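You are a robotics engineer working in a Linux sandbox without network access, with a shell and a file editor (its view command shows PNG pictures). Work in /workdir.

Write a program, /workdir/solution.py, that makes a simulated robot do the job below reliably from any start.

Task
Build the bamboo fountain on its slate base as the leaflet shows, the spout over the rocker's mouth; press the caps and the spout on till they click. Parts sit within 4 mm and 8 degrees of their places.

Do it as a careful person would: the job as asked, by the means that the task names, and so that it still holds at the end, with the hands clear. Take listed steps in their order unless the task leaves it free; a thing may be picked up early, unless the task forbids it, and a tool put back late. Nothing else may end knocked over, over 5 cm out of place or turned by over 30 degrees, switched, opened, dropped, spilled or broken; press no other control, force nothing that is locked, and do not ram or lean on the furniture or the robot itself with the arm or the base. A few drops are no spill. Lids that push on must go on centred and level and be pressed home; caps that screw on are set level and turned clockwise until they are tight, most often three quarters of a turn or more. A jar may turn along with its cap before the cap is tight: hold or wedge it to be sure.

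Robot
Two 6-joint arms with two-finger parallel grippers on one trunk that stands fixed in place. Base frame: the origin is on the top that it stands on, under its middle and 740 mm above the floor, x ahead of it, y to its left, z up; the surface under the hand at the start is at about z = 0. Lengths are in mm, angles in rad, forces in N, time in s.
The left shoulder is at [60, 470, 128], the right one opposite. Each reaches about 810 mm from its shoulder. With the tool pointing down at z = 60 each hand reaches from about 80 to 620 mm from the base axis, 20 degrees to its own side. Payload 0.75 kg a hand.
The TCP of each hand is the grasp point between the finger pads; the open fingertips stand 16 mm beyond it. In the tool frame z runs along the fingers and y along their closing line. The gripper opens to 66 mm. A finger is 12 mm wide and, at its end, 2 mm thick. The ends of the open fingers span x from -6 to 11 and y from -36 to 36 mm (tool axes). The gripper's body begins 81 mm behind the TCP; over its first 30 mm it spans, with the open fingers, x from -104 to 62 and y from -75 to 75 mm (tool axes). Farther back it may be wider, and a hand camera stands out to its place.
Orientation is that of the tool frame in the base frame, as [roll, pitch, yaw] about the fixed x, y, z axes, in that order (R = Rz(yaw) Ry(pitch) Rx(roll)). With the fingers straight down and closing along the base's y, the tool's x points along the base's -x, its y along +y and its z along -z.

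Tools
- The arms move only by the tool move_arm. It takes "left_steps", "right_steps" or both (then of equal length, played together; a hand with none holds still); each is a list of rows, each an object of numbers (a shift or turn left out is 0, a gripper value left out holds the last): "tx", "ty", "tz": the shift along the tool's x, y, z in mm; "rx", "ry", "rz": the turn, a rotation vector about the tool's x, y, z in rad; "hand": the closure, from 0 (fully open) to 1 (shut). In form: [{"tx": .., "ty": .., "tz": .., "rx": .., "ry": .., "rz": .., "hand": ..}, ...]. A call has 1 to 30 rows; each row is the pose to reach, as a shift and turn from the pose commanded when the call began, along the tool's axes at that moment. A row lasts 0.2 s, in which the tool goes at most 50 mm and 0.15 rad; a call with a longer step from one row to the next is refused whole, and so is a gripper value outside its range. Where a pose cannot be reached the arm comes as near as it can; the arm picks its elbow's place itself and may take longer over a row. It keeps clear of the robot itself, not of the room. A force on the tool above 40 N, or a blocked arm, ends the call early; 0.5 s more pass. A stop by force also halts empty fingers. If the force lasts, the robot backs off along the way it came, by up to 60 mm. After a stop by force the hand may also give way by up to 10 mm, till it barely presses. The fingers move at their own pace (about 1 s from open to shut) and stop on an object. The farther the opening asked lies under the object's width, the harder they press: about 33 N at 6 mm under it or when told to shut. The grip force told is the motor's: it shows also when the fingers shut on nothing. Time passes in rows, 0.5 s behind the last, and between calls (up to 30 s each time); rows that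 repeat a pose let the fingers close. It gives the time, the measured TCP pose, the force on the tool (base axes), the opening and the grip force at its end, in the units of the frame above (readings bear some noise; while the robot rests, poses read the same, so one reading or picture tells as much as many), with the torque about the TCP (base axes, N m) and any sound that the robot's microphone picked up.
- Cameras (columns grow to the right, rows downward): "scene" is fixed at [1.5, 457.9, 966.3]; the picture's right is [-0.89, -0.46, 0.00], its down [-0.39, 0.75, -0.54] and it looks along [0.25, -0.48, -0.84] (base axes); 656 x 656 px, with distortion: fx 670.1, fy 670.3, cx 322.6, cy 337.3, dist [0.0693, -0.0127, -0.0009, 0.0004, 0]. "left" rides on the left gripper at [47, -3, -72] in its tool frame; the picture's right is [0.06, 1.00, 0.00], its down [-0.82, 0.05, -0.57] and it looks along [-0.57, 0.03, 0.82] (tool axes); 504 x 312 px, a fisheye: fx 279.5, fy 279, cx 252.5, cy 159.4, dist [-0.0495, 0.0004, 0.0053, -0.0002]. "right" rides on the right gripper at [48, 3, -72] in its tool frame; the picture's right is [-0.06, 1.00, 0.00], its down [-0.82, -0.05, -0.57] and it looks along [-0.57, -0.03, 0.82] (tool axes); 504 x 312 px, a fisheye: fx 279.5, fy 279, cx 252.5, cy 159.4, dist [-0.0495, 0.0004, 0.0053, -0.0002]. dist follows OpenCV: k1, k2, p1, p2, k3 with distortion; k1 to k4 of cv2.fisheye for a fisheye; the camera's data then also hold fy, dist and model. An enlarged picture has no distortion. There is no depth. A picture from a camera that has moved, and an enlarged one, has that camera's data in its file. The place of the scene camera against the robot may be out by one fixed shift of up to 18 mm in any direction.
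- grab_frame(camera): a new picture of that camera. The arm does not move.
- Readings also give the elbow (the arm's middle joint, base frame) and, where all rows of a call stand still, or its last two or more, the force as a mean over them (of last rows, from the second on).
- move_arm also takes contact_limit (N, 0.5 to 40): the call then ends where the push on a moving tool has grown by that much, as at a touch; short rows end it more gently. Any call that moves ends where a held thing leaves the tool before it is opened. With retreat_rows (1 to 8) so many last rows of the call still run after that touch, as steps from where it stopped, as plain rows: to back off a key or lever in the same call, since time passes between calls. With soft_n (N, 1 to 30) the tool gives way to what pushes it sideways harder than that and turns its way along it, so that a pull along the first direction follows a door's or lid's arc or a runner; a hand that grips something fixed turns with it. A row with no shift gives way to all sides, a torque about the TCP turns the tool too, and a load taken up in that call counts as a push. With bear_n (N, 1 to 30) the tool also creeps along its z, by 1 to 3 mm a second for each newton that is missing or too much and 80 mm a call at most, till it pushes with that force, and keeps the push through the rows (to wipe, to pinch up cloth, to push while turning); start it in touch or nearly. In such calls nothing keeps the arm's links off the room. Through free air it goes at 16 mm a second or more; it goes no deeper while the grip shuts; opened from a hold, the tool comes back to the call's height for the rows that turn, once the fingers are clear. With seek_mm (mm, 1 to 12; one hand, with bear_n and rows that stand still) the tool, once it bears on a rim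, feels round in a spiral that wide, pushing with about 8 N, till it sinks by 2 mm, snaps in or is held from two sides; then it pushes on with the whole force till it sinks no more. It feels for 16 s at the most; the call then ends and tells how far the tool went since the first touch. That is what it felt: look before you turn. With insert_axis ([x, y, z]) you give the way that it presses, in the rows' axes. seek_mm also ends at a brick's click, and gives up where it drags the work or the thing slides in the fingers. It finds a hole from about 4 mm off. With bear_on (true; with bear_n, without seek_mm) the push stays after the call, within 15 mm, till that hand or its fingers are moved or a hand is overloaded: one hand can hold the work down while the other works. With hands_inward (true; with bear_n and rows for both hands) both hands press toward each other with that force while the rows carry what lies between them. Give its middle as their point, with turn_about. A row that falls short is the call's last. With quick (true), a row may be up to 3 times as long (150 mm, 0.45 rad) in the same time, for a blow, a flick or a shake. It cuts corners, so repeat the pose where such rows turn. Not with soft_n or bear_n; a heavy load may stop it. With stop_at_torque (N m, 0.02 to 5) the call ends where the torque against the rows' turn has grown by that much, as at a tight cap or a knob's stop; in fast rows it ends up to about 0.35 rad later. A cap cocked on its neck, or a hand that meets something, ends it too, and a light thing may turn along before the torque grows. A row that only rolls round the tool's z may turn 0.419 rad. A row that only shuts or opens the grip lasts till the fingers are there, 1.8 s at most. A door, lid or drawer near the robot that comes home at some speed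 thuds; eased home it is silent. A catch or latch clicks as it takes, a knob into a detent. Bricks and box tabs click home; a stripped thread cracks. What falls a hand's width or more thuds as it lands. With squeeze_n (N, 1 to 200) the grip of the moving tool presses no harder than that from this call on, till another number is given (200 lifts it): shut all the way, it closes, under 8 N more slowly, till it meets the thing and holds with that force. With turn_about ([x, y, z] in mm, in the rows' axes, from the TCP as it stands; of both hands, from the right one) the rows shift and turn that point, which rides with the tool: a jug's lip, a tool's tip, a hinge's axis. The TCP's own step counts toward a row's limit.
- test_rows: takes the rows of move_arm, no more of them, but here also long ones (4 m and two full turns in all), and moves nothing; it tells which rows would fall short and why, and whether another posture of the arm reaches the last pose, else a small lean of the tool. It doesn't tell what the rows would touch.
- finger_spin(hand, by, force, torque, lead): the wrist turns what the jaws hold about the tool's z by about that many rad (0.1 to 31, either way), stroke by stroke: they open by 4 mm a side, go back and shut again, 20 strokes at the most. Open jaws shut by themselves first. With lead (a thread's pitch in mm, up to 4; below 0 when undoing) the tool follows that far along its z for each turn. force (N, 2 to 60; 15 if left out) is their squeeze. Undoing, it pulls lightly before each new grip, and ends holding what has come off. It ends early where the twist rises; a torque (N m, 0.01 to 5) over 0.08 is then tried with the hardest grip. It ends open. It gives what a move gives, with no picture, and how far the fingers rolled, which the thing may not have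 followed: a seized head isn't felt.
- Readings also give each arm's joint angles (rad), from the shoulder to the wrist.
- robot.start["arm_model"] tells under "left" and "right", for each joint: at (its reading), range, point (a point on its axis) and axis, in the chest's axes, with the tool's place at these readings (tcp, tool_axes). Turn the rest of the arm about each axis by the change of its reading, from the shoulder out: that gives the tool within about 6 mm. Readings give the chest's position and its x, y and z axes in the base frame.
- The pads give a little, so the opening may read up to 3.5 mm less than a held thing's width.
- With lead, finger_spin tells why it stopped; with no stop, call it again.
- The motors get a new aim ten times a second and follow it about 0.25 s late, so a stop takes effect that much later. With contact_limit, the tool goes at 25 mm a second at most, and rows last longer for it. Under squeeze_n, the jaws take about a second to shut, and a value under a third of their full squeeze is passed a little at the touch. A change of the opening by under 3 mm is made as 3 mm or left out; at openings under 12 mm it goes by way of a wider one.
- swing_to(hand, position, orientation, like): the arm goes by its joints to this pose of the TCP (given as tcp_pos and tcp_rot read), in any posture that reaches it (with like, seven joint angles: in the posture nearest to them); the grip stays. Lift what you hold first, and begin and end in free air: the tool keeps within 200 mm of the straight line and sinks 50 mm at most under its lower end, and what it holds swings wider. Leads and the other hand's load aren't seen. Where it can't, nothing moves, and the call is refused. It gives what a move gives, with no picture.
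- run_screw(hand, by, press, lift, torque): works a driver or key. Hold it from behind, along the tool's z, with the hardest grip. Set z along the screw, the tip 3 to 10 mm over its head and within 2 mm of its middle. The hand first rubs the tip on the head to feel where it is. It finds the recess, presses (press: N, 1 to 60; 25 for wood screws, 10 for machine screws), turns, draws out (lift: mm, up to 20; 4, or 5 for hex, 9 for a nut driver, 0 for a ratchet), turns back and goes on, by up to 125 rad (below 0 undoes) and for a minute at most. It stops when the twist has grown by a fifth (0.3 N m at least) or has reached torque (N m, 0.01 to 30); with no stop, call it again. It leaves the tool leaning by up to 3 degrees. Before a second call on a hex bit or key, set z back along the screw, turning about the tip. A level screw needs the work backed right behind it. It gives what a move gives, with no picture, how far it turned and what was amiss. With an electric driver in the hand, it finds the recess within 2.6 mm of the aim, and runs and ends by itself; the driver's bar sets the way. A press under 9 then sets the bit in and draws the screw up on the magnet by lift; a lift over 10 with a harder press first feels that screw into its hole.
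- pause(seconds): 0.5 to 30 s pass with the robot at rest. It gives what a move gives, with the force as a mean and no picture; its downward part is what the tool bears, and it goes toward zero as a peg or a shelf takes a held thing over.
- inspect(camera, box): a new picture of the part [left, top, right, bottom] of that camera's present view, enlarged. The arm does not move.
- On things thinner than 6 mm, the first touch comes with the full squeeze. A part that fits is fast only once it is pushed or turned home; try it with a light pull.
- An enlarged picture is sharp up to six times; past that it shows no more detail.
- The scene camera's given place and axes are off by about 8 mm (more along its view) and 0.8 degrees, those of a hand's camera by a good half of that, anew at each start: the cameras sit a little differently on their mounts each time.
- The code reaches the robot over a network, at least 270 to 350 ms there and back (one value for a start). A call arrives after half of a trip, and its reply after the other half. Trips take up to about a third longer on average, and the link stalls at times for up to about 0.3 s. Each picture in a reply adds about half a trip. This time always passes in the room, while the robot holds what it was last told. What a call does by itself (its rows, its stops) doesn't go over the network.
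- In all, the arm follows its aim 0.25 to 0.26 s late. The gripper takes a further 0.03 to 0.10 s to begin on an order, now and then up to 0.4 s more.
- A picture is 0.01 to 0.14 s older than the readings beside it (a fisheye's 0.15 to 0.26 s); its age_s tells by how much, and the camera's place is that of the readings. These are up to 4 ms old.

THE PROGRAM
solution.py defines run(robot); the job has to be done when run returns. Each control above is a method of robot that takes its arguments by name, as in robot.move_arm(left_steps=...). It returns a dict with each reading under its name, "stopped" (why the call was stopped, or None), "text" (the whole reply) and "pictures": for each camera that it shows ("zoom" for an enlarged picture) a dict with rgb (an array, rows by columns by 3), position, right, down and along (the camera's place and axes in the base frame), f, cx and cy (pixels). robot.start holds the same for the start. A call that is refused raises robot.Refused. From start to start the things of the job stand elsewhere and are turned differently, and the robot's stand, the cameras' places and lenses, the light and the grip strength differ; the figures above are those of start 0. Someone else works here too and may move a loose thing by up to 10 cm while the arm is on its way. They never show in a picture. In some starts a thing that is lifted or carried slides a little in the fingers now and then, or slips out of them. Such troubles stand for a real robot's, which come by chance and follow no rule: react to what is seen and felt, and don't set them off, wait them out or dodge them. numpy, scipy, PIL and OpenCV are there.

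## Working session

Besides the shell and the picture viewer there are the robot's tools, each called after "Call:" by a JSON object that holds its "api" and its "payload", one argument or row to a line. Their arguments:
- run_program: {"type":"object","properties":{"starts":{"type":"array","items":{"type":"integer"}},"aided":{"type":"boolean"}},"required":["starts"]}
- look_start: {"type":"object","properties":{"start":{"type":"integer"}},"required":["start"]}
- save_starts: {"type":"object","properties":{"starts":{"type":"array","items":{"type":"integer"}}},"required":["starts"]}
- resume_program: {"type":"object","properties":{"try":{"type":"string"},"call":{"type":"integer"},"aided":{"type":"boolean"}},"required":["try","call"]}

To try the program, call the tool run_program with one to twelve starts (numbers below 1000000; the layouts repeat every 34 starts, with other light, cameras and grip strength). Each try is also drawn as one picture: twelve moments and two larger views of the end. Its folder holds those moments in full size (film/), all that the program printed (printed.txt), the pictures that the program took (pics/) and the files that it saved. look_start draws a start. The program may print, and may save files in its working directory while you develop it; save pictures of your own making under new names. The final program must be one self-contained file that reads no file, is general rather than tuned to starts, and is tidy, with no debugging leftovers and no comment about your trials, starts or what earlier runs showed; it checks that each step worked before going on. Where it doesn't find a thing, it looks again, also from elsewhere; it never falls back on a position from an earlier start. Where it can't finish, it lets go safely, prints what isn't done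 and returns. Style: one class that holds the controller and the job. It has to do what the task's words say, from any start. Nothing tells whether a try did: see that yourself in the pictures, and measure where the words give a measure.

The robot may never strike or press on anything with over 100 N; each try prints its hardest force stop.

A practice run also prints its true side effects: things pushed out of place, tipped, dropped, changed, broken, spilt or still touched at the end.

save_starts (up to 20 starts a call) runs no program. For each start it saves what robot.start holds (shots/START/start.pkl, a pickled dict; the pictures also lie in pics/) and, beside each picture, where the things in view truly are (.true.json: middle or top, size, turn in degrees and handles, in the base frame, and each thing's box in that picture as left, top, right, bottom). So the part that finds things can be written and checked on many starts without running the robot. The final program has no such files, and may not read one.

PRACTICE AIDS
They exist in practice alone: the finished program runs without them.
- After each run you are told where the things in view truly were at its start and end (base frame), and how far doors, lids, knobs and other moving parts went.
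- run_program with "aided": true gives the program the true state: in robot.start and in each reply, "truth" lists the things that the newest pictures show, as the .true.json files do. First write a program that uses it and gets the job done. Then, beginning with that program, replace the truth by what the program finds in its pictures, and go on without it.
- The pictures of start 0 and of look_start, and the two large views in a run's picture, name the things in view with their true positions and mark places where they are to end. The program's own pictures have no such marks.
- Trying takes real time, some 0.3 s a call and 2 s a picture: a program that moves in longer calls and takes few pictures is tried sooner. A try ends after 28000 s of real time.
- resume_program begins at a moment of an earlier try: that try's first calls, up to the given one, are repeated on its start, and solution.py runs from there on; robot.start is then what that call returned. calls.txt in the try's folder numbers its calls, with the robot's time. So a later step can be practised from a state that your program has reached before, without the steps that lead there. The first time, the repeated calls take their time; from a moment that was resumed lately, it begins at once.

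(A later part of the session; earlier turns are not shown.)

```bash
cd /workdir && cat src/c_parts.py; cat dev/sum.sh dev/show.py dev/ed.py build.py
```

```text
# ---------------------------------------------------------------- the robot's bodies

def loft(*sections):
    """Convex bodies between rectangles, each given as (x range, y range, z)."""
    rings = [block(xs, ys, [z]) for xs, ys, z in sections]
    return [np.vstack(pair) for pair in zip(rings, rings[1:])]


KNUCKLE = ((-21, 18), (3, 20), -24)
FINGERTIP = shape(loft(((0, 8.5), (0, 1.6), 16), KNUCKLE), spacing=50)
FINGER_ROOT = shape(loft(KNUCKLE, ((-26, 28), (5, 26), -50), ((-26, 28), (-8, 28), -78)), spacing=50)
PALM = shape([block((-20, 26), (-76, 76), (-100, -76)), block((-45, 25), (-40, 40), (-145, -100)),
              block((-110, -45), (-24, 24), (-142, -95)), block((26, 63), (-14, 14), (-100, -74))], spacing=50)
WRIST = shape([block((-42, 25), (-35, 35), (-222, -145))], spacing=50)
UPPER_LINK = shape([block((-22, 22), (-22, 22), (0, 300)), block((-25, 25), (-48, 48), (-25, 70)),
                    block((-25, 85), (-48, 48), (250, 325))], spacing=50)
LOWER_LINK = shape([block((-22, 75), (-52, 52), (-22, 22)), block((75, 200), (-24, 24), (-24, 24)),
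                    block((165, 300), (-34, 34), (-34, 34))], spacing=50)
PLINTH = shape([lathe((104, 0), (104, 14)), lathe((70, 0), (62, 80)), lathe((55, 80), (55, 150)),
                block((-205, -60), (-55, 55), (0, 45))], spacing=50)
KEEP_OUT = shape([lathe((100, -50), (113, 80))], spacing=50)  # round a plinth; the controller bars the hand from it
MAST = shape([lathe((58, 0), (58, 50), (35, 110)), np.vstack([circle(32, 60), circle(32, 580, -170)]),
              block((-210, -70), (-75, 75), (580, 760))], spacing=50)
SLAB_OF_ROOM = shape([block((-2000, 2000), (-2000, 2000), (-500, 0))], spacing=4000)
UPPER_BEADS = np.array([[0, 0, 130, 32], [0, 0, 180, 32], [0, 0, 230, 32], [10, 0, 285, 55], [60, 0, 300, 55]], float)
LOWER_BEADS = np.array([[x, 0, 0, 55 if x < 80 else 40] for x in range(40, 301, 26)], float)
FINGER_SKIN = np.vstack([skin(FINGERTIP, 4), skin(FINGER_ROOT, 11)])
PALM_SKIN = skin(PALM, 15)


def finger_poses(opening):
    right = pose(opening / 2 * Y)
    return right, np.diag([1, -1, 1, 1]) @ right


def hand_points(opening):
    """Points on the gripper in the tool frame, and the margin that each needs."""
    points = np.vstack([apply(T, FINGER_SKIN) for T in finger_poses(opening)] + [PALM_SKIN])
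    return points, np.interp(points[:, 2], [-100, -24, 16], [7, 3, 1.5])


def holds_for(form, grips, turns):
    """Ways to hold a shape: the tool's pose in its frame, the width between the pads, and a cost."""
    found = []
    for point, width, lines, cost in grips:
        shut, wide = hand_points(width + 1)[0], hand_points(width + 9)[0]
        for line, sign, angle in itertools.product(lines, (1, -1)[:1 + (turns == 1)], np.radians(range(-165, 181, 15))):
            along = -rot(angle * line) @ (unit(Z - line[2] * line) if abs(line[2]) < 1 else Y)
            R = np.column_stack([np.cross(sign * line, along), sign * line, along])
            tool = pose(point - R @ PAD, R)
            if all(distance(form, apply(backed(tool, back), points), 5).min() > room
                   for back, points, room in ((0, shut, 0), (0, wide, 2), (15, wide, 2), (35, wide, 2))):
                found.append(Bag(tool=tool, width=width, cost=cost + 0.3 * min(angle ** 2, 2.5)))
    return found


# ---------------------------------------------------------------- the fountain's parts

SLAB = 22.0
CANE_HOLES = [(40 + 26 * k, 62) for k in range(4)]
HOLDER_HOLES = [(u, v) for u in (-69, -23, 23, 69) for v in (-35, 35)]
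CANE_FOOT = 6.0
MORTISES = [(5, 36), (5, -36)]
ROD, ROD_TOP = (-66, 56), 159
BOWL_RECESS, STONE_RECESS = (-78, 0), (102.4, 0)
ON_SIDE, UPSIDE_DOWN = rot(np.pi / 2 * Y), rot(np.pi * X)


def resting(form, R):
    """The pose of a shape turned by R, with its middle over the origin and its lowest point at height zero."""
    return pose([*-(R @ form.centre)[:2], -(form.points @ R[2]).min()], R)


def nodes(radius, heights, R=np.eye(3), width=3.6):
    """Marks for the dark rings round a bamboo tube."""
    return [(circle(radius, z + side * width / 2) @ R.T, circle(1) @ R.T) for z in heights for side in (-1, 1)]


def flipped(point, axis=Y):
    return nudged(np.eye(4), [0, 0, 0, *np.pi * axis], point)


def kind(name, form, turns, grips=(), rests=(), tumbles=(), axis=Z, twins=()):
    """A kind of thing. It looks the same after each of so many turns about its z (0: any turn).

    grips are (pad point, width, closing lines, cost);
    rests are the attitudes in which it may be put down, tumbles those in which it may also be found;
    twins are the changes of pose after which it looks nearly the same."""
    return Bag(name=name, form=form, turns=turns, holds=holds_for(form, grips, turns), axis=axis, twins=twins,
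               skin=skin(form, max(6, form.radius / 10)),
               rests=[resting(form, R) for R in rests], tumbles=[resting(form, R) for R in tumbles])


def cane_kind(name, length):
    form = shape([lathe((4.2, 0), (5.9, 3), (5.9, length - 3), (4.2, length)), lathe((8.45, 39), (8.45, 41))],
                 nodes(8.5, [40], width=2), "bamboo")
    lying = rot((np.pi / 2 + (-0.07 if length < 80 else 2.5 / (length - 44))) * Y)
    grips = [((length - 14) * Z, 12, [Y], 0), (22 * Z, 12, [Y], 1.2)]
    return kind(name, form, 0, grips, [lying], [np.eye(3)], twins=[flipped(length / 2 * Z)])


def is_cane(kind):
    return kind.name.endswith("cane")


def post_kind():
    prong = cut(cut(lathe((14, 84), (14, 100), (12.4, 103)), -X, 3.6 * X), [-1, 0, 0.5], [3.6, 0, 97])
    tenon = np.vstack([oblong(14.2, 6.2, 0), oblong(18, 10, 3), oblong(18, 10, 16)])
    form = shape([tenon, lathe((14, 15), (14, 84)), prong, prong * [-1, 1, 1]], nodes(14.1, [44.8]), "bamboo")
    rolled = [ON_SIDE @ rot(k * np.pi / 4 * Z) for k in range(4)]
    lines = circle(1, count=24)[:12]
    twins = [end @ spin(k * np.pi / 4) for end in (flipped(59 * Z), np.eye(4)) for k in range(1, 5)][:-1]
    return kind("post", form, 2, [(72 * Z, 28, lines, 0), (50 * Z, 28, lines, 0.4)], rolled, [np.eye(3), UPSIDE_DOWN], twins=twins)


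def rocker_kind():
    across, slant = rot(np.pi / 2 * X).T, np.array([-1, 0, 1.355])
    tube = cut(lathe((15, -79), (15, 104)) @ ON_SIDE.T, slant, -63.6 * X)
    axle, hub = lathe((1.8, -47), (2.8, -45), (2.8, 45), (1.8, 47)) @ across, lathe((5.7, -19.3), (5.7, 19.3)) @ across
    bore = circle(11) @ ON_SIDE.T
    ends = [(bore + 104 * X, X), (bore + np.outer(bore @ slant - 63.6, X), unit(slant))]
    form = shape([tube, axle, hub], ends + nodes(15.1, [-18, 85], ON_SIDE), "bamboo")
    grips = [(np.array([x, 0, 1]), 30, [Y], cost) for x, cost in ((32, 0), (48, 0.4), (-30, 0.8))]
    return kind("rocker", form, 1, grips, [np.eye(3), ON_SIDE], [UPSIDE_DOWN], X, [flipped(16 * X, axis) for axis in (X, Y, Z)])


def spout_kind():
    root = pose(28.3 * Z, rot((np.pi / 2 + 0.186) * X))
    nozzle = apply(root, lathe((6.45, 0), (6.45, 54.1)))
    body, node = lathe((14.9, 0), (14.9, 42.1), (8.2, 43.3), (2, 43.7)), lathe((15.35, 36), (15.35, 38))
    form = shape([body, node, nozzle], [(circle(8.2), -Z)], "bamboo")
    lines = circle(1, count=8)[:4]
    grips = [(26 * Z, 30, [X], 0), (38 * Z, 30, lines, 0.6), (40.5 * Z, 30, lines, 0.8), (8 * Z, 30, lines, 1.0),
             (4 * Z, 30, [Y], 1.4), (apply(root, 30 * Z), 13, [root[:3, 1]], 1.8)]
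    lying = [rot(0.16 * X) @ rot(side * np.pi / 2 * Y) for side in (-1, 1)]
    return kind("spout", form, 1, grips, [np.eye(3)] + lying, [UPSIDE_DOWN], twins=[flipped(21.5 * Z)])


def round_kind(name, bodies, circles, colour, grips, rests=(), tumbles=(), marks=()):
    """A body of revolution; circles gives the radii of the lines on its top and bottom faces."""
    faces = ((np.vstack(bodies)[:, 2].max(), Z), (0, -Z))
    form = shape(bodies, [*marks, *((circle(radius, z), normal) for radius, (z, normal) in zip(circles, faces))], colour)
    twins = [flipped(form.centre) for R in tumbles if R is UPSIDE_DOWN]
    return kind(name, form, 0, [(z * Z, width, [Y], cost) for z, width, cost in grips], [np.eye(3), *rests], tumbles, twins=twins)


CANES = [cane_kind(name, length) for name, length in
         (("longest cane", 120), ("long cane", 102), ("medium cane", 84), ("short cane", 66))]
POST, ROCKER, SPOUT = post_kind(), rocker_kind(), spout_kind()
COLUMN = round_kind("column", [lathe((14.9, 0), (14.9, 100))], [8.7, 8.7], "bamboo", [(86, 30, 0), (60, 30, 0.3)],
                    [ON_SIDE], marks=nodes(15, [20, 80]))
COLLAR = round_kind("collar", [lathe((17.9, 0), (17.9, 12.9))], [7.85, 7.85], "cord", [(10, 35, 0), (12, 35, 0.5)], tumbles=[ON_SIDE])
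CAP = round_kind("cap", [lathe((17.8, 0), (17.8, 18.3), (15, 21.2))], [15, 15.6], "wood",
                 [(12, 36, 0), (7, 36, 1)], [ON_SIDE], [UPSIDE_DOWN])
BOWL = round_kind("bowl", [lathe((17, 0), (18.4, 2), (18.4, 9)), lathe((18.4, 8.9), (27.9, 15.6), (27.9, 30))],
                  [24.4], "glaze", [(23, 56, 0), (18, 56, 0.8), (3, 37, 1)], [ON_SIDE], [UPSIDE_DOWN, rot(0.96 * Y)])
STONE = round_kind("stone", [lathe((19.7, 0), (20.1, 16), (19.2, 23.6), (17, 29.6), (13.5, 34.6), (8, 37), (2, 38.5))],
                   [], "stone", [(19, 39, 0)], [ON_SIDE], [UPSIDE_DOWN])
RAIL = kind("rail", shape([block((-54, 54), (-12, 12), (0, 12))],
                          [(circle(7.06, z, x), up) for x in (-39, -13, 13, 39) for z, up in ((12, Z), (0, -Z))], "wood"), 2,
            [(np.array([x, 0, z]), 24, [Y], (x / 40) ** 2 + (z - 10) / 4) for x in (0, -26, 26, -48, 48) for z in (10, 12)]
            + [(np.array([x, 0, 6]), 12, [Z, -Z], 1) for x in (-26, 26)],
            [np.eye(3), ON_SIDE], [rot(np.pi / 2 * X)], X)
BASE = kind("slate base", shape(
    [block((-140, 140), (-80, 80), (0, SLAB)), lathe((5, SLAB - 1), (5, ROD_TOP - 3), (3.3, ROD_TOP)) + [*ROD, 0]],
    [(circle(6.3, SLAB, *hole), Z) for hole in CANE_HOLES] + [(oblong(18.9, 10.9, SLAB, *hole), Z) for hole in MORTISES]
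    + [(circle(18.8, SLAB, *BOWL_RECESS), Z), (circle(20.8, SLAB, *STONE_RECESS), Z)], "slate", 2.5), 1, rests=[np.eye(3)])
HOLDER = kind("holder", shape([block((-95, 95), (-55, 55), (0, SLAB))], colour="wood", spacing=3), 2, rests=[np.eye(3)])
LEAFLET = kind("leaflet", shape([np.vstack([block((0, 193), (-210, 210), [0]), block([146], (-210, 210), [269])])],
                                colour="paper", spacing=8), 1, rests=[np.eye(3)])


def offset(kind, T, U):
    """Distance of the middles and angle between two poses of a kind of thing, its symmetry allowed for."""
    shift = np.linalg.norm(apply(T, kind.form.centre) - apply(U, kind.form.centre))
    if not kind.turns:
        return shift, angle_between(T[:3, 2], U[:3, 2])
    return shift, min(np.linalg.norm(rotvec(inv(T) @ U @ spin(2 * np.pi * k / kind.turns))) for k in range(kind.turns))


def alike(kind, T, U, shift, angle):
    return (np.array(offset(kind, T, U)) < [shift, angle]).all()


def beside(board, part):
    """How far beside a board a part lies; less than zero if it is over it."""
    return (np.abs(apply(inv(board.T) @ part.T, part.kind.skin)) - board.kind.form.half)[:, :2].max(1).min()


def apart(part, other):
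    return clearance(apply(part.T, part.kind.skin), 0, [(other.kind.form, other.T, 0)], 100)


def step(kind, place, height, entry, pitch=0.0, clicks=False):
    """A part's seat in the base's frame; it begins to engage so far above it."""
    return Bag(kind=kind, seat=pose([*place, height], rot(pitch * Y)), entry=entry, clicks=clicks,
               part=None, tries=0, setbacks=0, reviews=0)


def leaflet_steps():
    """The leaflet's steps in their order."""
    return [*(step(cane, hole, CANE_FOOT, SLAB - CANE_FOOT) for cane, hole in zip(CANES[::-1], CANE_HOLES[::-1])),
            step(RAIL, np.mean(CANE_HOLES, 0), CANE_FOOT + 41, 79),
            step(COLUMN, ROD, SLAB, ROD_TOP - SLAB),
            step(COLLAR, ROD, SLAB + 100, ROD_TOP - SLAB - 100),
            step(STONE, STONE_RECESS, SLAB - 7, 7),
            step(BOWL, BOWL_RECESS, SLAB - 7, 7),
            *(step(POST, mortise, SLAB - 15, 15) for mortise in MORTISES),
            step(ROCKER, np.mean(MORTISES, 0), 94, 19, pitch=0.25),
            *(step(CAP, mortise, 102, 8, clicks=True) for mortise in MORTISES),
            step(SPOUT, ROD, 135.2, ROD_TOP - 135.2, clicks=True)]


def variants(kind, T):
    """The poses in which a kind of thing looks as it does at T."""
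    if not kind.turns and abs(T[2, 2]) < 0.9:
        T = T @ spin(np.arctan2(T[2, 1], T[2, 0]))
    count = kind.turns or 24
    return np.array([T @ spin(2 * np.pi * k / count) for k in range(count)])
#!/bin/bash
for d in /workdir/runs/$1_start${2:-*}; do echo "== $(basename $d) $(tail -1 $d/log.txt | cut -c1-16)"; grep -E "SETBACK|FIND AGAIN|reply|NOTE|PLAN [a-z ]* \[|calibrated" $d/log.txt | grep -v "heard: snap" | sed -E 's/(calibrated [a-z]* \[[^]]*\]).*/\1/; s/ pad .*//' | cut -c1-${3:-170}; done
from util import *
# show.py run cols size n1 n2 ...
run,cols,size=sys.argv[1:4]
d=glob.glob(f'/workdir/runs/{run.replace("_","_start")}')[0]
sheet([cv2.imread(glob.glob(f'{d}/v{int(n):03d}_*')[0])[:,:,::-1] for n in sys.argv[4:]],int(cols),size=int(size) or None,gain=1.15)
import glob
def rep(a,b,n=1):
    hits=[f for f in sorted(glob.glob('/workdir/src/*.py')) if a in open(f).read()]
    assert len(hits)==1,(hits,a)
    s=open(hits[0]).read(); assert n==0 or s.count(a)==n,(s.count(a),a); open(hits[0],'w').write(s.replace(a,b))
def func(name,new):
    """replace a whole function or method"""
    import re
    for f in sorted(glob.glob('/workdir/src/*.py')):
        L=open(f).read().split('\n')
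        for i,l in enumerate(L):
            m=re.match(r'( *)def %s\('%name,l)
            if m and len(m[1])==len(new.lstrip('\n'))-len(new.lstrip()) or m and not new:
                j=i+1
                while j<len(L) and (not L[j].strip() or L[j].startswith(m[1]+' ')): j+=1
                while not L[j-1].strip(): j-=1
                if not new:
                    while not L[i-1].strip(): i-=1
                open(f,'w').write('\n'.join(L[:i]+(new.strip('\n').split('\n') if new else [])+L[j:])); return
    raise KeyError(name)
import glob,sys,re
s=''.join(open(f).read() for f in sorted(glob.glob('/workdir/src/*.py')))
if 'final' in sys.argv:
    s=re.sub(r'\n *#dev-begin.*?#dev-end\n','',s,flags=re.S)
    s=''.join(l for l in s.splitlines(True) if not l.rstrip().endswith('#dev'))
compile(s,'solution.py','exec'); open('/workdir/solution.py','w').write(s); print(len(s.splitlines()),'lines')
```

```bash
cd /workdir/dev && ./sum.sh 019 83 200; grep -n "PLAN cap" ../runs/019_start83/log.txt | cut -c1-200
```

```text
== 019_start83 [3910.1 c 403] E
[  95.7 c   6] calibrated left [1, 2, 9, 19, 9, 1, 2, 3, 7, 3, 4]
[ 199.3 c   9] calibrated right [1, 3, 3, 3, 3, 1, 5, 3, 3, 3, 2]
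[ 384.7 c  44] SETBACK the fingers missed the short cane
[ 409.8 c  45] SETBACK the fingers missed the short cane
[ 562.5 c  55] NOTE DROP long cane [341.  93. 191.]
[ 564.7 c  55]    reply: left None ['heard: thud'] [-0.984  0.225  1.105  0.075  1.566 -0.215]
[ 568.9 c  55] SETBACK the long cane slipped out of the fingers
[ 579.5 c  55] FIND AGAIN ['long cane'] [376.8   -37.879  69.773]
[1226.4 c  79] NOTE DROP rocker [385. -72. 214.]
[1227.8 c  79]    reply: right None ['heard: thud'] [ 0.951  0.354  1.121 -0.024  1.51   0.447]
[1233.5 c  79] SETBACK the rocker slipped out of the fingers
[1242.4 c  79] FIND AGAIN ['rocker'] [312.388  22.051 155.159]
[1266.9 c  83] PLAN rocker right [ 400. -310.  104.] cost 7.14
[1395.6 c  90] NOTE DROP cap [350.  24. 186.]
[1397.0 c  90]    reply: right None ['heard: thud'] [ 1.033  0.724  0.56   0.113  1.632 -0.833]
[1400.6 c  90] SETBACK the cap slipped out of the fingers
[1409.4 c  90] FIND AGAIN ['cap'] [350.755  23.892 158.242]
[1665.6 c 106] SETBACK the cap has shifted in the fingers
[1675.2 c 107] PLAN cap right [ 90. 221.   0.] cost 0.25
[1797.3 c 126] SETBACK the cap has shifted in the fingers
[1819.0 c 128] SETBACK the cap has shifted in the fingers
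[1824.6 c 128] PLAN cap left [586. 480.  18.] cost 0.3
[1832.5 c 129]    reply: left stopped in row 10 (left hand): the held thing left the tool; the commanded pose is now the measured one ['heard: thud', 'stopped in row 10 (left hand): the held thing lef
[1832.5 c 129] SETBACK the left arm stopped: stopped in row 10 (left hand): the held thing left the tool; the commanded pose is now the measured one
[1834.5 c 129]    reply: left None ['heard: thud, thud'] [-0.895  0.276  1.344  0.356  1.196  0.166]
[1841.2 c 129] FIND AGAIN ['cap'] [444.379 112.674 201.781]
[1886.7 c 144] NOTE amiss post
[1922.8 c 154] FIND AGAIN ['post'] [350.165  24.524   7.427]
[1957.4 c 159] NOTE amiss rocker
[1982.6 c 168] FIND AGAIN ['rocker'] [314.761  24.521  93.343]
[2247.2 c 181] PLAN spout left [550. 443.  15.] cost 1.94
[2325.8 c 189] FIND AGAIN ['cap'] [449.864 160.959  18.105]
[2409.2 c 193] SETBACK (go_to_any) no free way for the left arm
[2526.9 c 205] PLAN post right [ 251. -351.   14.] cost 5.98
[2550.0 c 208] NOTE moved cap
[2550.0 c 208] FIND AGAIN ['cap'] [494.333 197.878  16.42 ]
[2606.5 c 216] PLAN post right [ 333. -469.   14.] cost 7.0
[2624.7 c 224] PLAN post right [ 478. -458.   14.] cost 5.58
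[2704.1 c 238] PLAN post right [ 444. -359.   14.] cost 4.96
[2722.8 c 246] PLAN post right [ 150. -192.   14.] cost 8.32
[2736.1 c 254] PLAN post right [ 297. -248.   14.] cost 4.75
[2749.4 c 261] PLAN post right [ 560. -437.   14.] cost 4.93
[2779.9 c 267] FIND AGAIN ['post'] [ 482.918 -457.738   16.456]
[2832.5 c 275] PLAN post right [ 330. -286.   14.] cost 6.9
[2847.4 c 283] PLAN post right [ 510. -490.   14.] cost 5.15
[2878.5 c 288] FIND AGAIN ['post'] [ 482.834 -458.416   17.236]
[3081.3 c 308] PLAN post right [ 481. -524.   14.] cost 5.67
[3104.9 c 315] PLAN post right [ 339. -268.   14.] cost 8.53
[3131.1 c 318]    reply: right stopped in row 4 (right hand): the held thing left the tool; the commanded pose is now the measured one ['stopped in row 4 (right hand): the held thing left the tool; th
[3131.1 c 318] SETBACK the right arm stopped: stopped in row 4 (right hand): the held thing left the tool; the commanded pose is now the measured one
[3145.3 c 318] FIND AGAIN ['post'] [ 477.425 -460.013   77.22 ]
[3166.4 c 324] PLAN post right [ 533. -422.   14.] cost 8.0
[3189.3 c 332] PLAN post right [ 318. -447.   14.] cost 6.81
[3225.9 c 335]    reply: right stopped in row 3 (right hand): the held thing left the tool; the commanded pose is now the measured one ['stopped in row 3 (right hand): the held thing left the tool; th
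[3225.9 c 335] SETBACK the right arm stopped: stopped in row 3 (right hand): the held thing left the tool; the commanded pose is now the measured one
[3234.7 c 335] FIND AGAIN ['post'] [ 481.531 -463.085   69.79 ]
[3442.3 c 359] PLAN post right [ 415. -535.   14.] cost 6.66
[3462.6 c 361] FIND AGAIN ['post'] [ 506.377 -378.212   23.675]
[3699.6 c 382] PLAN post right [ 318. -404.   14.] cost 7.55
[3740.8 c 387] FIND AGAIN ['post'] [ 474.462 -462.5     18.321]
[3866.1 c 400] PLAN post left [  84. -145.   14.] cost 6.87
359:[1375.1 c  89] PLAN cap right final cost 0.11 pad [ 0.  0. 12.] z [ 0.11   0.238 -0.965] [-0.064  0.251 -0.966] 54 54
377:[1587.1 c 103] PLAN cap right final cost 0.18 pad [ 0.  0. 12.] z [ 0.162  0.198 -0.967] [ 0.251  0.064 -0.966] 54 54
398:[1675.2 c 107] PLAN cap right [ 90. 221.   0.] cost 0.25 pad [-3.357  0.009  7.496] z [ 0.5    0.107 -0.859] [-0.111  0.609 -0.785] None 53.9
432:[1716.1 c 122] PLAN cap left final cost 0.15 pad [ 0.  0. 12.] z [-0.002  0.004 -1.   ] [-0. -0. -1.] 54 54
452:[1802.2 c 126] PLAN cap left final cost 0.55 pad [-2.382  0.322  4.147] z [-0.08  -0.281 -0.957] [ 0.312 -0.182 -0.932] None 53.9
458:[1824.6 c 128] PLAN cap left [586. 480.  18.] cost 0.3 pad [-4.921 -0.071 -5.632] z [ 0.516 -0.1   -0.851] [ 0.471  0.161 -0.867] None 53.9
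```

```bash
cd /workdir/dev && sed -n 355,400p ../runs/019_start83/log.txt | cut -c1-220; sed -n 432,460p ../runs/019_start83/log.txt | cut -c1-220; python show.py 019_83 1 1500 110 112
```

```text
[1368.2 c  88]     grip [-0.331  0.355  0.108] [ 0.043 -0.305 -0.032] trim [ 0.232 -0.372  0.141] [ 0.033 -0.186 -0.037] tip [-0.102 -0.048  0.301] match 0.94
[1375.1 c  89]   v104 locate rocker 0.92/211 0.95/405 0.94/471 1.00/156 strain 3.38
[1375.1 c  89]     moved [ 0.932 -0.354 -0.915] [ 1.226 -0.121  0.233] trim [ 0.09  -0.452 -0.025] fill [0.963 0.635 0.968] match 0.93
[1375.1 c  89] RESULT rocker [ 5.413  0.881 93.343] [1.353 0.022] False
[1375.1 c  89] PLAN cap right final cost 0.11 pad [ 0.  0. 12.] z [ 0.11   0.238 -0.965] [-0.064  0.251 -0.966] 54 54
[1381.2 c  90]   v105 locate cap 0.86/139 0.95/176 0.88/212 1.00/27 strain 2.14
[1381.2 c  90]     moved [ 0.96  -0.243 -0.146] [-0.542 -0.71  -4.965] trim [-0.472  0.086 -0.295] fill [0.92  0.377 0.938] match 0.89
[1381.2 c  90]     board slate base 0.26 0.94 [0.25 0.  ]
[1381.2 c  90]     board holder 0.66 1.0 [0.729 0.003]
[1389.3 c  90]   gripped cap 34.4 of 36 28.8 [[-0.0, -0.4, 0.3], [0.8, 0.8, 0.3]]
[1395.6 c  90] NOTE DROP cap [350.  24. 186.]
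[1397.0 c  90]    reply: right None ['heard: thud'] [ 1.033  0.724  0.56   0.113  1.632 -0.833]
[1400.6 c  90] SETBACK the cap slipped out of the fingers
[1409.4 c  90] FIND AGAIN ['cap'] [350.755  23.892 158.242]
[1442.3 c  91] search 106 7 views; MB 248
[1442.3 c  92]   findings 29
[1482.5 c  93] search 107 11 views; MB 248
[1482.5 c  95]   findings 39
[1587.1 c  99] search 108 29 views; MB 265
[1587.1 c 103]   findings 56
[1587.1 c 103]   rivals 0.68 [0.605]
[1587.1 c 103] found cap [819.5 451.7  10.7] z [0.   0.01 1.  ] fill 0.81 match 0.68 shown 1.0
[1587.1 c 103] PLAN cap right final cost 0.18 pad [ 0.  0. 12.] z [ 0.162  0.198 -0.967] [ 0.251  0.064 -0.966] 54 54
[1606.9 c 105]   v109 locate cap 0.86/121 0.00/0 0.88/213 0.00/0 strain 0.88
[1606.9 c 105]     moved [-0.332 -0.193  0.323] [-0.255 -0.012  0.713] trim [ 0.318  0.146 -0.566] fill [0.911 0.    0.94 ] match 0.86
[1606.9 c 105]     board slate base 0.59 0.94 [0.997 0.002]
[1606.9 c 105]     board holder 1.0 0.99 [0.978 0.003]
[1615.2 c 105]   gripped cap 34.4 of 36 28.9 [[0.1, 0.7, 0.8], [-0.3, 0.8, -0.4]]
[1623.1 c 105]   v110 load cap 0.00/0 1.00/76 0.98/159 1.00/92 strain 1.67
[1623.1 c 105]     grip [-1.078  0.111 -0.149] [ 0.132 -0.258 -0.207] trim [-0.115  0.043  0.776] [0.188 0.094 0.151] tip [0.861 0.449 1.192] match 0.97
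[1634.3 c 105]   v111 load cap 0.00/0 0.99/77 0.93/155 1.00/88 strain 1.58
[1634.3 c 105]     grip [-0.625 -0.393 -0.169] [-0.134  5.756  0.12 ] trim [-0.014 -0.06   0.018] [ 0.186  0.063 -0.009] tip [-0.584 -0.495  0.247] match 0.93
[1634.3 c 105]     align [ 1.777 -0.579  7.187] 5.33 [[-0.8, 0.0, -7.9], [-2.3, -1.1, -7.4], [-2.7, -0.9, -8.0], [-2.5, -0.3, -6.8], [-2.5, -0.3, -6.8], [-2.5, -0.3, -6.8], [-2.3, 0.2, -7.1]]
[1644.6 c 106]   v112 load cap 0.00/0 0.98/75 0.95/150 1.00/86 strain 1.64
[1644.6 c 106]     grip [-0.605  0.353 -0.282] [ 0.169  6.079 -0.169] trim [ 0.441 -0.643 -0.716] [0.023 0.014 0.101] tip [-0.392 -0.519 -0.386] match 0.94
[1644.6 c 106]     align [2.247 0.407 7.094] 5.33 [[-1.8, 0.6, -7.2], [-1.1, -0.1, -7.1], [-1.3, -0.5, -7.8], [-2.0, -0.9, -7.5], [-2.0, -0.7, -7.5], [-2.8, -0.8, -7.5], [-2.6, -0.9, -7.5]]
[1655.1 c 106]    reply: right None ['heard: snap'] [ 1.232  0.565  1.115 -0.485  1.162  1.012]
[1655.1 c 106]   v113 load cap 0.00/0 0.98/69 0.97/141 1.00/82 strain 1.28
[1655.1 c 106]     grip [-1.143  0.006 -0.827] [-0.148  6.325  0.114] trim [-0.348 -0.376  0.366] [ 0.008 -0.002  0.015] tip [-0.93  -0.486  1.416] match 0.95
[1655.1 c 106]     align [ 2.127 -0.011  6.014] 5.66 [[-2.2, -0.4, -7.1], [-2.6, -0.9, -6.4], [-2.7, -0.9, -5.9], [-2.6, -0.5, -5.8], [-2.6, -0.5, -5.8], [-2.8, -0.4, -5.9], [-2.9, -0.8, -6.0]]
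[1665.6 c 106]   v114 load cap 0.00/0 1.00/61 0.95/136 1.00/65 strain 1.45
[1665.6 c 106]     grip [-1.799 -0.01  -1.492] [ 0.242  5.557 -0.145] trim [ 0.449 -0.334 -0.4  ] [-0.045  0.001 -0.025] tip [ 0.205 -0.485  1.591] match 0.94
[1665.6 c 106] SETBACK the cap has shifted in the fingers
[1675.2 c 107] PLAN cap right [ 90. 221.   0.] cost 0.25 pad [-3.357  0.009  7.496] z [ 0.5    0.107 -0.859] [-0.111  0.609 -0.785] None 53.9
[1684.4 c 108]   v115 load cap 0.00/0 0.88/154 0.88/134 0.00/0 strain 0.78
[1684.4 c 108]     grip [ 0.011 -0.182 -0.243] [-0.104 -1.375  0.172] trim [-0.09   0.225 -0.51 ] [ 0.07   0.04  -0.004] tip [ 0.066  0.301 -0.244] match 0.87
[1716.1 c 122] PLAN cap left final cost 0.15 pad [ 0.  0. 12.] z [-0.002  0.004 -1.   ] [-0. -0. -1.] 54 54
[1734.8 c 122]   v130 locate cap 0.92/83 0.84/215 0.98/183 0.00/0 strain 1.58
[1734.8 c 122]     moved [ 0.757 -1.002  0.53 ] [-0.217 -0.085  0.682] trim [-0.173  1.581 -0.782] fill [0.857 0.909 0.741] match 0.9
[1734.8 c 122]     board slate base 0.58 0.94 [0.732 0.001]
[1734.8 c 122]     board holder 0.8 1.0 [0.922 0.005]
[1746.1 c 123]   gripped cap 34.4 of 36 29.1 [[0.6, 0.2, 0.7], [-0.6, -1.1, -1.0], [0.2, -2.0, 1.2], [0.1, 1.8, -1.8], [0.1, 0.8, 0.5]]
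[1753.1 c 123]   v131 load cap 0.94/29 0.92/175 0.98/131 0.95/202 strain 1.61
[1753.1 c 123]     grip [-3.382 -0.404 -0.958] [-0.648 -0.62   0.022] trim [ 0.322  1.01  -0.026] [-0.07   0.125  0.07 ] tip [ 2.552 -1.695  0.936] match 0.93
[1765.0 c 124]   v132 load cap 0.70/28 0.92/163 0.93/136 0.97/217 strain 1.45
[1765.0 c 124]     grip [ 0.356  0.244 -0.757] [ 0.473  5.18  -0.055] trim [ 0.422 -0.745  0.631] [-0.038 -0.175 -0.005] tip [-0.326  0.294  1.188] match 0.89
[1765.0 c 124]     align [-0.354  0.041  6.152] 4.88 [[-0.2, 0.6, -6.5], [-1.0, 1.1, -5.3], [-0.8, 0.7, -4.9], [-0.9, 0.9, -6.1], [-0.9, 0.9, -6.1], [-0.9, 0.9, -6.1], [-0.9, 0.9, -6.1]]
[1776.0 c 125]   v133 load cap 0.67/27 0.88/158 0.94/137 0.96/203 strain 1.35
[1776.0 c 125]     grip [-0.676  0.056 -1.301] [-0.025  5.787  0.017] trim [-0.617  0.288 -0.708] [-0.01  -0.028 -0.006] tip [-0.87   0.659  0.466] match 0.87
[1776.0 c 125]     align [ 0.017 -0.527  5.79 ] 5.07 [[0.4, -0.0, -6.2], [-1.2, 0.1, -6.8], [-1.6, 0.5, -6.0], [-1.8, 0.7, -6.0], [-1.4, 0.9, -6.0], [-1.4, 0.9, -6.0], [-1.6, 1.3, -6.0]]
[1786.7 c 126]   v134 load cap 0.86/46 0.94/153 0.93/135 0.97/194 strain 1.29
[1786.7 c 126]     grip [-0.152 -0.037 -1.348] [0.101 5.573 0.097] trim [-0.568 -0.48   0.479] [ 0.034  0.044 -0.053] tip [-1.275  0.167  1.607] match 0.91
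[1786.7 c 126]     align [-0.038 -0.779  5.872] 4.99 [[-0.0, 0.5, -5.8], [-0.4, 0.4, -5.1], [-1.8, 1.1, -4.9], [-1.8, 1.0, -4.8], [-1.6, 0.7, -4.7], [-1.3, 1.1, -5.2], [-1.4, 1.3, -4.3]]
[1797.3 c 126]   v135 load cap 0.91/62 0.92/155 1.00/140 0.97/194 strain 1.36
[1797.3 c 126]     grip [-1.048 -0.219 -2.738] [0.153 5.064 0.169] trim [-0.126  0.345 -0.181] [-0.064  0.007 -0.062] tip [-0.582  0.468  2.556] match 0.94
[1797.3 c 126] SETBACK the cap has shifted in the fingers
[1802.2 c 126] PLAN cap left final cost 0.55 pad [-2.382  0.322  4.147] z [-0.08  -0.281 -0.957] [ 0.312 -0.182 -0.932] None 53.9
[1805.3 c 127]   v136 load cap 0.86/51 0.98/141 0.94/132 0.97/174 strain 3.1
[1805.3 c 127]     grip [-1.764  0.404 -3.521] [ 2.941 12.885 -1.541] trim [-1.116  0.006  0.127] [ 0.025 -0.003 -0.1  ] tip [-1.6    0.447  3.644] match 0.93
[1819.0 c 128]   v137 load cap 0.93/105 0.83/62 0.91/151 0.97/160 strain 4.84
[1819.0 c 128]     grip [-6.598  0.275 -0.266] [-1.89  26.057  1.674] trim [-3.271  2.294  0.268] [0.156 0.283 0.032] tip [ 1.196 -0.1    3.214] match 0.89
[1819.0 c 128] SETBACK the cap has shifted in the fingers
[1824.6 c 128] PLAN cap left [586. 480.  18.] cost 0.3 pad [-4.921 -0.071 -5.632] z [ 0.516 -0.1   -0.851] [ 0.471  0.161 -0.867] None 53.9
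[1832.5 c 129]    reply: left stopped in row 10 (left hand): the held thing left the tool; the commanded pose is now the measured one ['heard: thud', 'stopped in row 10 (left hand): the held thing left the tool; the comm
[1832.5 c 129] SETBACK the left arm stopped: stopped in row 10 (left hand): the held thing left the tool; the commanded pose is now the measured one
```

View /workdir/tmp/a.png

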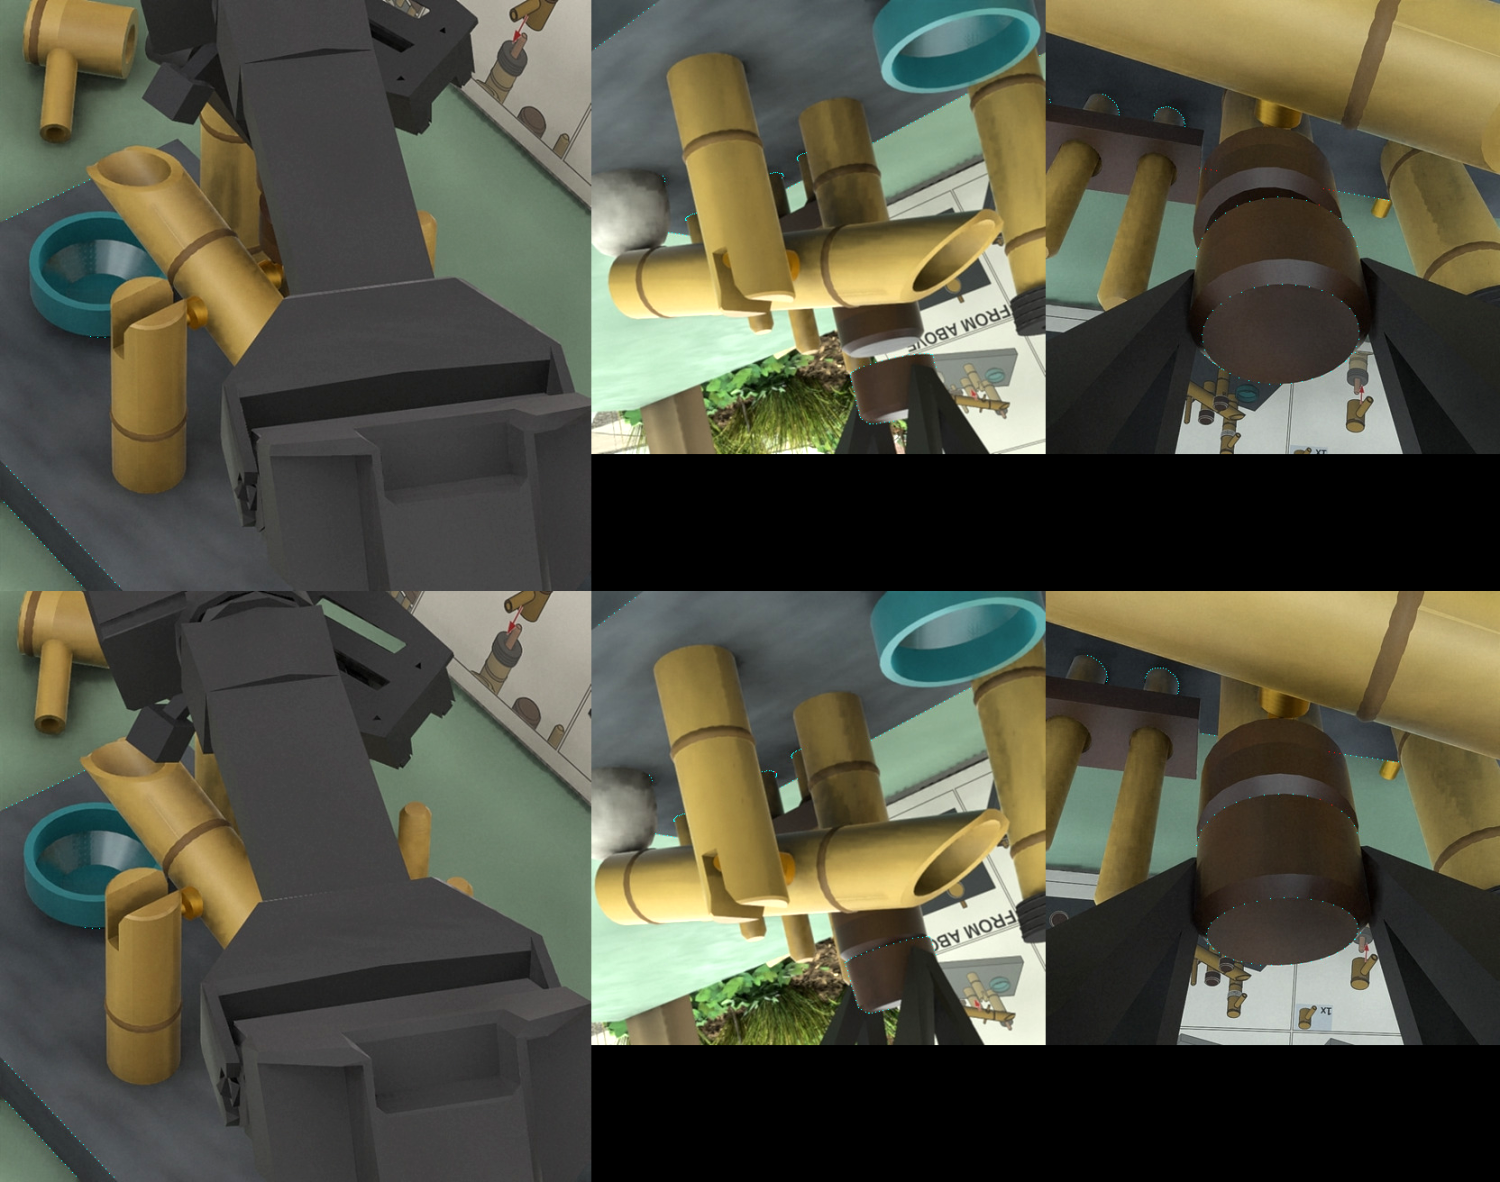

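```bash
cd /workdir && cat src/g_find.py
```

```text
    # ------------------------------------------------------------ finding things

    def level_at(self, kind, spot, rest):
        """Height of what a thing would rest on at a spot; an upright cane there stands in a hole."""
        for thing in self.things:
            if (thing.kind is BASE or thing.kind is HOLDER) and (np.abs(apply(inv(thing.T), spot)) < thing.kind.form.half)[:2].all():
                return CANE_FOOT if is_cane(kind) and rest[2, 2] > 0.9 else SLAB
        return 0.0

    def on_table(self, spot):
        return spot is not None and -10 < spot[0] < 820 and self.table_ends[0] - 120 < spot[1] < self.table_ends[1] + 120

    def proposals(self, views, kinds):
        """Likely (kind, pose) pairs for the unexplained patches of colour in some views, the largest first."""
        found, tried = [], []
        for view, colour in itertools.product(views, sorted({kind.form.colour for kind in kinds})):
            for blob in blobs(view, colour, self.standing()):
                spot = on_level(view, blob.middle, 20)
                if not self.on_table(spot):
                    continue
                area = blob.area * (apply(inv(view.camera), spot)[2] / view.f) ** 2
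                if any(view.arm is arm and colour == other and np.linalg.norm(spot - place) < 3 for arm, other, place in tried):
                    continue
                tried.append((view.arm, colour, spot))
                covers = [cover for kind in kinds if kind.form.colour == colour and 0.3 < area / kind.form.volume ** (2 / 3) < 14
                          for cover in self.covers(view, blob, kind)]
                covers.sort(key=lambda cover: -cover[0])
                sorts = [(kind.name, round(T[2, 2])) for _, kind, T in covers]
                found += [cover for index, cover in enumerate(covers)
                          if cover[0] > 0.75 * covers[0][0] and sorts[:index].count(sorts[index]) < 2][:8]
        return [cover[1:] for cover in sorted(found, key=lambda cover: -cover[0])]

    def covers(self, view, blob, kind):
        """The best-covering poses of a kind over a blob, for each way that it can lie."""
        for rest in kind.rests + kind.tumbles:
            upright = abs(rest[2, 2]) > 0.99
            count = 24 if kind is SPOUT else 1 if upright and not kind.turns else 12
            height = apply(rest, kind.form.centre)[2]
            level = self.level_at(kind, on_level(view, blob.middle, height + SLAB / 2), rest)
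            spot = on_level(view, blob.middle, height + level) - height * Z
            area, share, T = max((best_cover(view, blob, kind.form, pose(spot) @ spin(k * np.pi / 12) @ rest) for k in range(count)),
                                 key=lambda cover: cover[0])
            if share > 0.25:
                yield area, kind, T
                if count == 12 and not (upright and kind.turns == 2):
                    yield area, kind, nudged(T, [0, 0, 0, 0, 0, np.pi], apply(T, kind.form.centre))

    def cane_guesses(self, views, kinds):
        """Canes in those holes of the holder and the base over which the views show bamboo."""
        feet = [thing.T @ pose([*hole, CANE_FOOT]) for thing in self.things
                for hole in (CANE_HOLES if thing.kind is BASE else HOLDER_HOLES if thing.kind is HOLDER else ())]
        canes = [kind for kind in kinds if is_cane(kind)]
        for T in feet if canes else ():
            shown, fill = np.array([filled(view, view.camera, CANES[-1].form, T, self.standing()) for view in views]).T
            if shown @ fill > 0.3 * shown.sum():
                yield from ((kind, T) for kind in canes)

    def examine(self, kind, T, views, itself=None, reaches=(9, 5, 3, 2), loose=False):
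        """Fits a resting thing to views, and judges how well they bear it out."""
        form, others = kind.form, self.standing(itself)
        middle = apply(T, form.centre)
        shares = [(filled(view, view.camera, form, T, others)[0], view) for view in views]
        shares = [(share * min(view.f / np.linalg.norm(view.camera[:3, 3] - middle), 1.3), view) for share, view in shares if share > 0.25]
        views = []
        for _, view in sorted(shares, key=lambda pair: -pair[0]):
            if len(views) < 4 and all(angle_between(view.camera[:3, 3] - middle, other.camera[:3, 3] - middle) > 0.2 for other in views):
                views.append(view)
        if not views:
            return Bag(kind=kind, T=T, fill=0, match=0, shown=0, worth=0, sure=False)
        spread = spread_of([12, 12, 12, 0.3, 0.3, 0.3] if loose else [12, 12, 1, 0.02, 0.02, 0.25], [1.2] * 3 * len(views))
        axis = T[:3, :3] @ kind.axis
        if kind is POST:
            spread[3:6, 3:6] += 0.1 * np.outer(axis, axis)
        elif is_cane(kind) or kind is SPOUT or kind is ROCKER:
            spread[3:6, 3:6] += 0.01 * np.eye(3)

        def poses(x):
            moved = nudged(T, x[:6], middle)
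            return [(pose(shift) @ view.camera, moved) for view, shift in zip(views, x[6:].reshape(-1, 3))]

        result = fit([(view, form, others) for view in views], poses, spread, reaches)
        shown, fill = np.array([filled(view, camera, form, moved, others)
                                for view, (camera, moved) in zip(views, result.poses)]).T
        fill = shown @ fill / (shown.sum() + 1e-9)
        match = np.average([line.match for line in result.lines], weights=[line.seen + 1e-9 for line in result.lines])
        likely = 0.72 if T[2, 2] < (-0.9 if kind.turns else 0.9) else 1
        return Bag(kind=kind, T=result.poses[0][1], fill=fill, match=match, shown=shown.sum(),
                   worth=likely * form.volume ** 0.5 * max(2 * fill - 1, 0.01) * match ** 2 * min(shown.sum(), 1.5) ** 0.3,
                   sure=convincing(match, fill) and shown.sum() > 0.45)

    def recognise(self, kinds, views, loose=False, wary=False):
        """Adds those of the wanted kinds that the views show to the known things; gives the kinds still missing."""
        missing = list(kinds)
        for _ in range(4):
            guesses = []
            wanted = list({kind.name: kind for kind in missing}.values())
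            for kind, T in [*self.cane_guesses(views, wanted), *self.proposals(views, wanted)]:
                if not any(kind is other and alike(kind, T, U, 7, 0.3) for other, U in guesses):
                    guesses.append((kind, T))
            findings = sorted((self.examine(kind, T, views, loose=loose) for kind, T in guesses), key=lambda finding: -finding.worth)
            self.dev_findings(findings)  #dev
            count = len(missing)
            for finding in findings:
                kind = finding.kind
                if not finding.sure or not any(kind is other for other in missing):
                    continue
                if wary and finding.match < 0.85 and finding.shown < 1.3:
                    continue
                if clearance(apply(finding.T, kind.form.filling), 0, [(form, T, 0) for form, T, _ in self.standing()], 1) < -4 \
                        and not self.in_hole(kind, finding.T):
                    continue
                if self.examine(kind, finding.T, views, reaches=(2,)).sure:
                    rivals = [self.examine(kind, finding.T @ twin, views, loose=loose) for twin in kind.twins]
                    self.dev("  rivals", finding.match, np.array([r.match for r in rivals]))  #dev
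                    finding = max([finding, *(rival for rival in rivals if rival.match > finding.match + 0.03)], key=lambda found: found.worth)
                    self.things.append(Bag(kind=kind, T=finding.T, built=False))
                    missing.pop([kind is other for other in missing].index(True))
                    self.dev_found(finding)  #dev
            if len(missing) in (0, count):
                break
        return missing

    def in_hole(self, kind, T):
        """Whether an upright thing overlaps nothing but the board that it is stuck in."""
        points = apply(T, kind.form.filling)
        points = points[points[:, 2] > SLAB]
        return T[2, 2] > 0.9 and len(points) > 50 and clearance(points, 0, self.standing(), 1) > -3

    def scene_views(self, spots):
        """Enlarged views of the scene camera that cover some spots on the table."""
        low, high = spots.min(0), spots.max(0)
        counts = np.maximum(np.ceil((high - low)[:2] / 390), 1)
        size = (high - low)[:2] / counts
        tiles = [block(low[0] + size[0] * np.array([i, i + 0.5, i + 1]), low[1] + size[1] * np.array([j, j + 0.5, j + 1]), (0, 70))
                 for i in range(int(counts[0])) for j in range(int(counts[1]))]
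        return [view for view in (self.look(None, tile, 25) for tile in tiles) if view]

    def hand_views(self, spots, most, covered):
        """Views of the hand cameras from above that show as many of some spots as they can.

        The hands then park where the scene camera sees the spots that have been covered so far."""
        views, unseen = [], np.ones(len(spots), bool)
        for arm in self.arms:
            own = spots[:, 1] * np.sign(arm.shoulder[1]) > -40
            for _ in range(most):
                wanted = spots[unseen & own] + (SLAB + 3) * Z
                if len(wanted) < 0.03 * len(spots) + 1:
                    break
                screens = self.standing() + self.fixtures()

                def gain(q):
                    camera = self.camera(arm, q)
                    local = apply(inv(camera), wanted)
                    inside = (np.abs(local[:, :2]).max(1) < 0.62 * local[:, 2]) & (local[:, 2] < 520)
                    return (~hidden(wanted[inside], camera[:3, 3], screens + self.arm_bodies(arm, q, SPAN))).sum()

                arm.trim = np.eye(4)
                choices = sorted((q for target in self.random.choice(wanted, 8)
                                  for q in self.viewpoints(arm, target, (300, 430), (0.8, 1.55), 5)), key=gain)[::-1]
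                if not choices or gain(choices[0]) < 0.015 * len(spots) or not self.go_to_any(arm, choices[:5]):
                    break
                views.append(self.look(arm, apply(self.camera(arm), oblong(300, 300, 200))))
                inner = Bag(**dict(vars(views[-1]), f=1.15 * views[-1].f))
                unseen &= ~visible(inner, views[-1].camera, spots + (SLAB + 3) * Z, screens)[1]
            self.uncover(arm, covered)
        return views

    def holder_views(self):
        """Views from both sides of the holder, whose canes may hide each other."""
        views = []
        for holder in [thing for thing in self.things if thing.kind is HOLDER]:
            target = apply(holder.T, 50 * Z)
            arm = min(self.arms, key=lambda arm: np.linalg.norm(arm.shoulder - target))
            choices = self.viewpoints(arm, target, (260, 380), (0.6, 1.1), 40)
            choices.sort(key=lambda q: self.tool(arm, q)[:3, 3] @ holder.T[:3, 1])
            for side in (choices[:5], choices[:-6:-1]):
                if self.go_to_any(arm, side):
                    views.append(self.look(arm, target[None], 130))
        return [view for view in views if view]

    def search(self, kinds, near=None):
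        """Looks for things, first round where they were last known to be, then all over the table.

        In the first round they must show well; in the last they need not lie flat. Gives the kinds that were not found."""
        spots = self.table_spots()
        areas = [spots] * 3 if near is None else [spots[np.linalg.norm((spots - near)[:, :2], axis=1) < 170]] * 2 + [spots] * 2
        views = [] if near is None else self.close_views(near[None], 110)
        for number, area in enumerate(areas, 1):
            if kinds and len(area):
                covered = area
                for view in views:
                    covered = covered if view.arm else covered[~visible(view, view.camera, covered, ())[1]]
                views = views[-20:] + self.hand_views(area, 6 if len(area) > 100 else 2, covered) + self.scene_views(area)
                if kinds[0] is HOLDER and not self.recognise(kinds[:1], views):
                    kinds, views = kinds[1:], views + self.holder_views()
                self.dev_dump(kinds, views)  #dev
                kinds = self.recognise(kinds, views, number == len(areas), number == 1)
        return kinds

    def survey(self):
        for arm in (None, *self.arms):
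            self.learn_balance(arm)
        self.extend_table(None, self.lenses["scene"])
        self.wake()
        self.find_base()
        self.find_leaflet()
        for arm in self.arms:
            self.calibrate(arm)
            if self.follow_base() or len(arm.sights) < 5:
                arm.sights, arm.errors, arm.spread = [], 0 * arm.errors, spread_of(ARM_ERRORS)
                self.calibrate(arm)
            if len(arm.sights) < 5:
                raise Setback(f"the {arm.side} hand's camera does not find the base")
            self.find_table_end(arm)
        self.search([HOLDER] + [step.kind for step in self.steps])
        self.floor = -6  # a grip that would graze the table is made that much higher

    def find_leaflet(self):
        """Finds the leaflet's board, which stands behind the base, so that the arms keep clear of it."""
        view = self.look(None, block((450, 850), (-450, 0, 450), (0, 280)) + self.base.T[1, 3] * Y, 0)
        results = [fit([(view, LEAFLET.form, ())], lambda x, T=T: [(view.camera, T @ twist(x))],
                       spread_of([60, 60, 1, 0.003, 0.003, 0.2]), (60, 40, 25, 15, 8, 5))
                   for T in (pose(self.base.T[:3, 3] + [x, y, 0]) for x in (200, 270) for y in (-150, -75, 0, 75, 150))]
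        best = max(results, key=lambda result: result.lines[0].match * result.lines[0].seen)
        self.dev_show("leaflet", [view], best)  #dev
        if best.lines[0].match > 0.25:
            self.things.append(Bag(kind=LEAFLET, T=best.poses[0][1], built=False))
```

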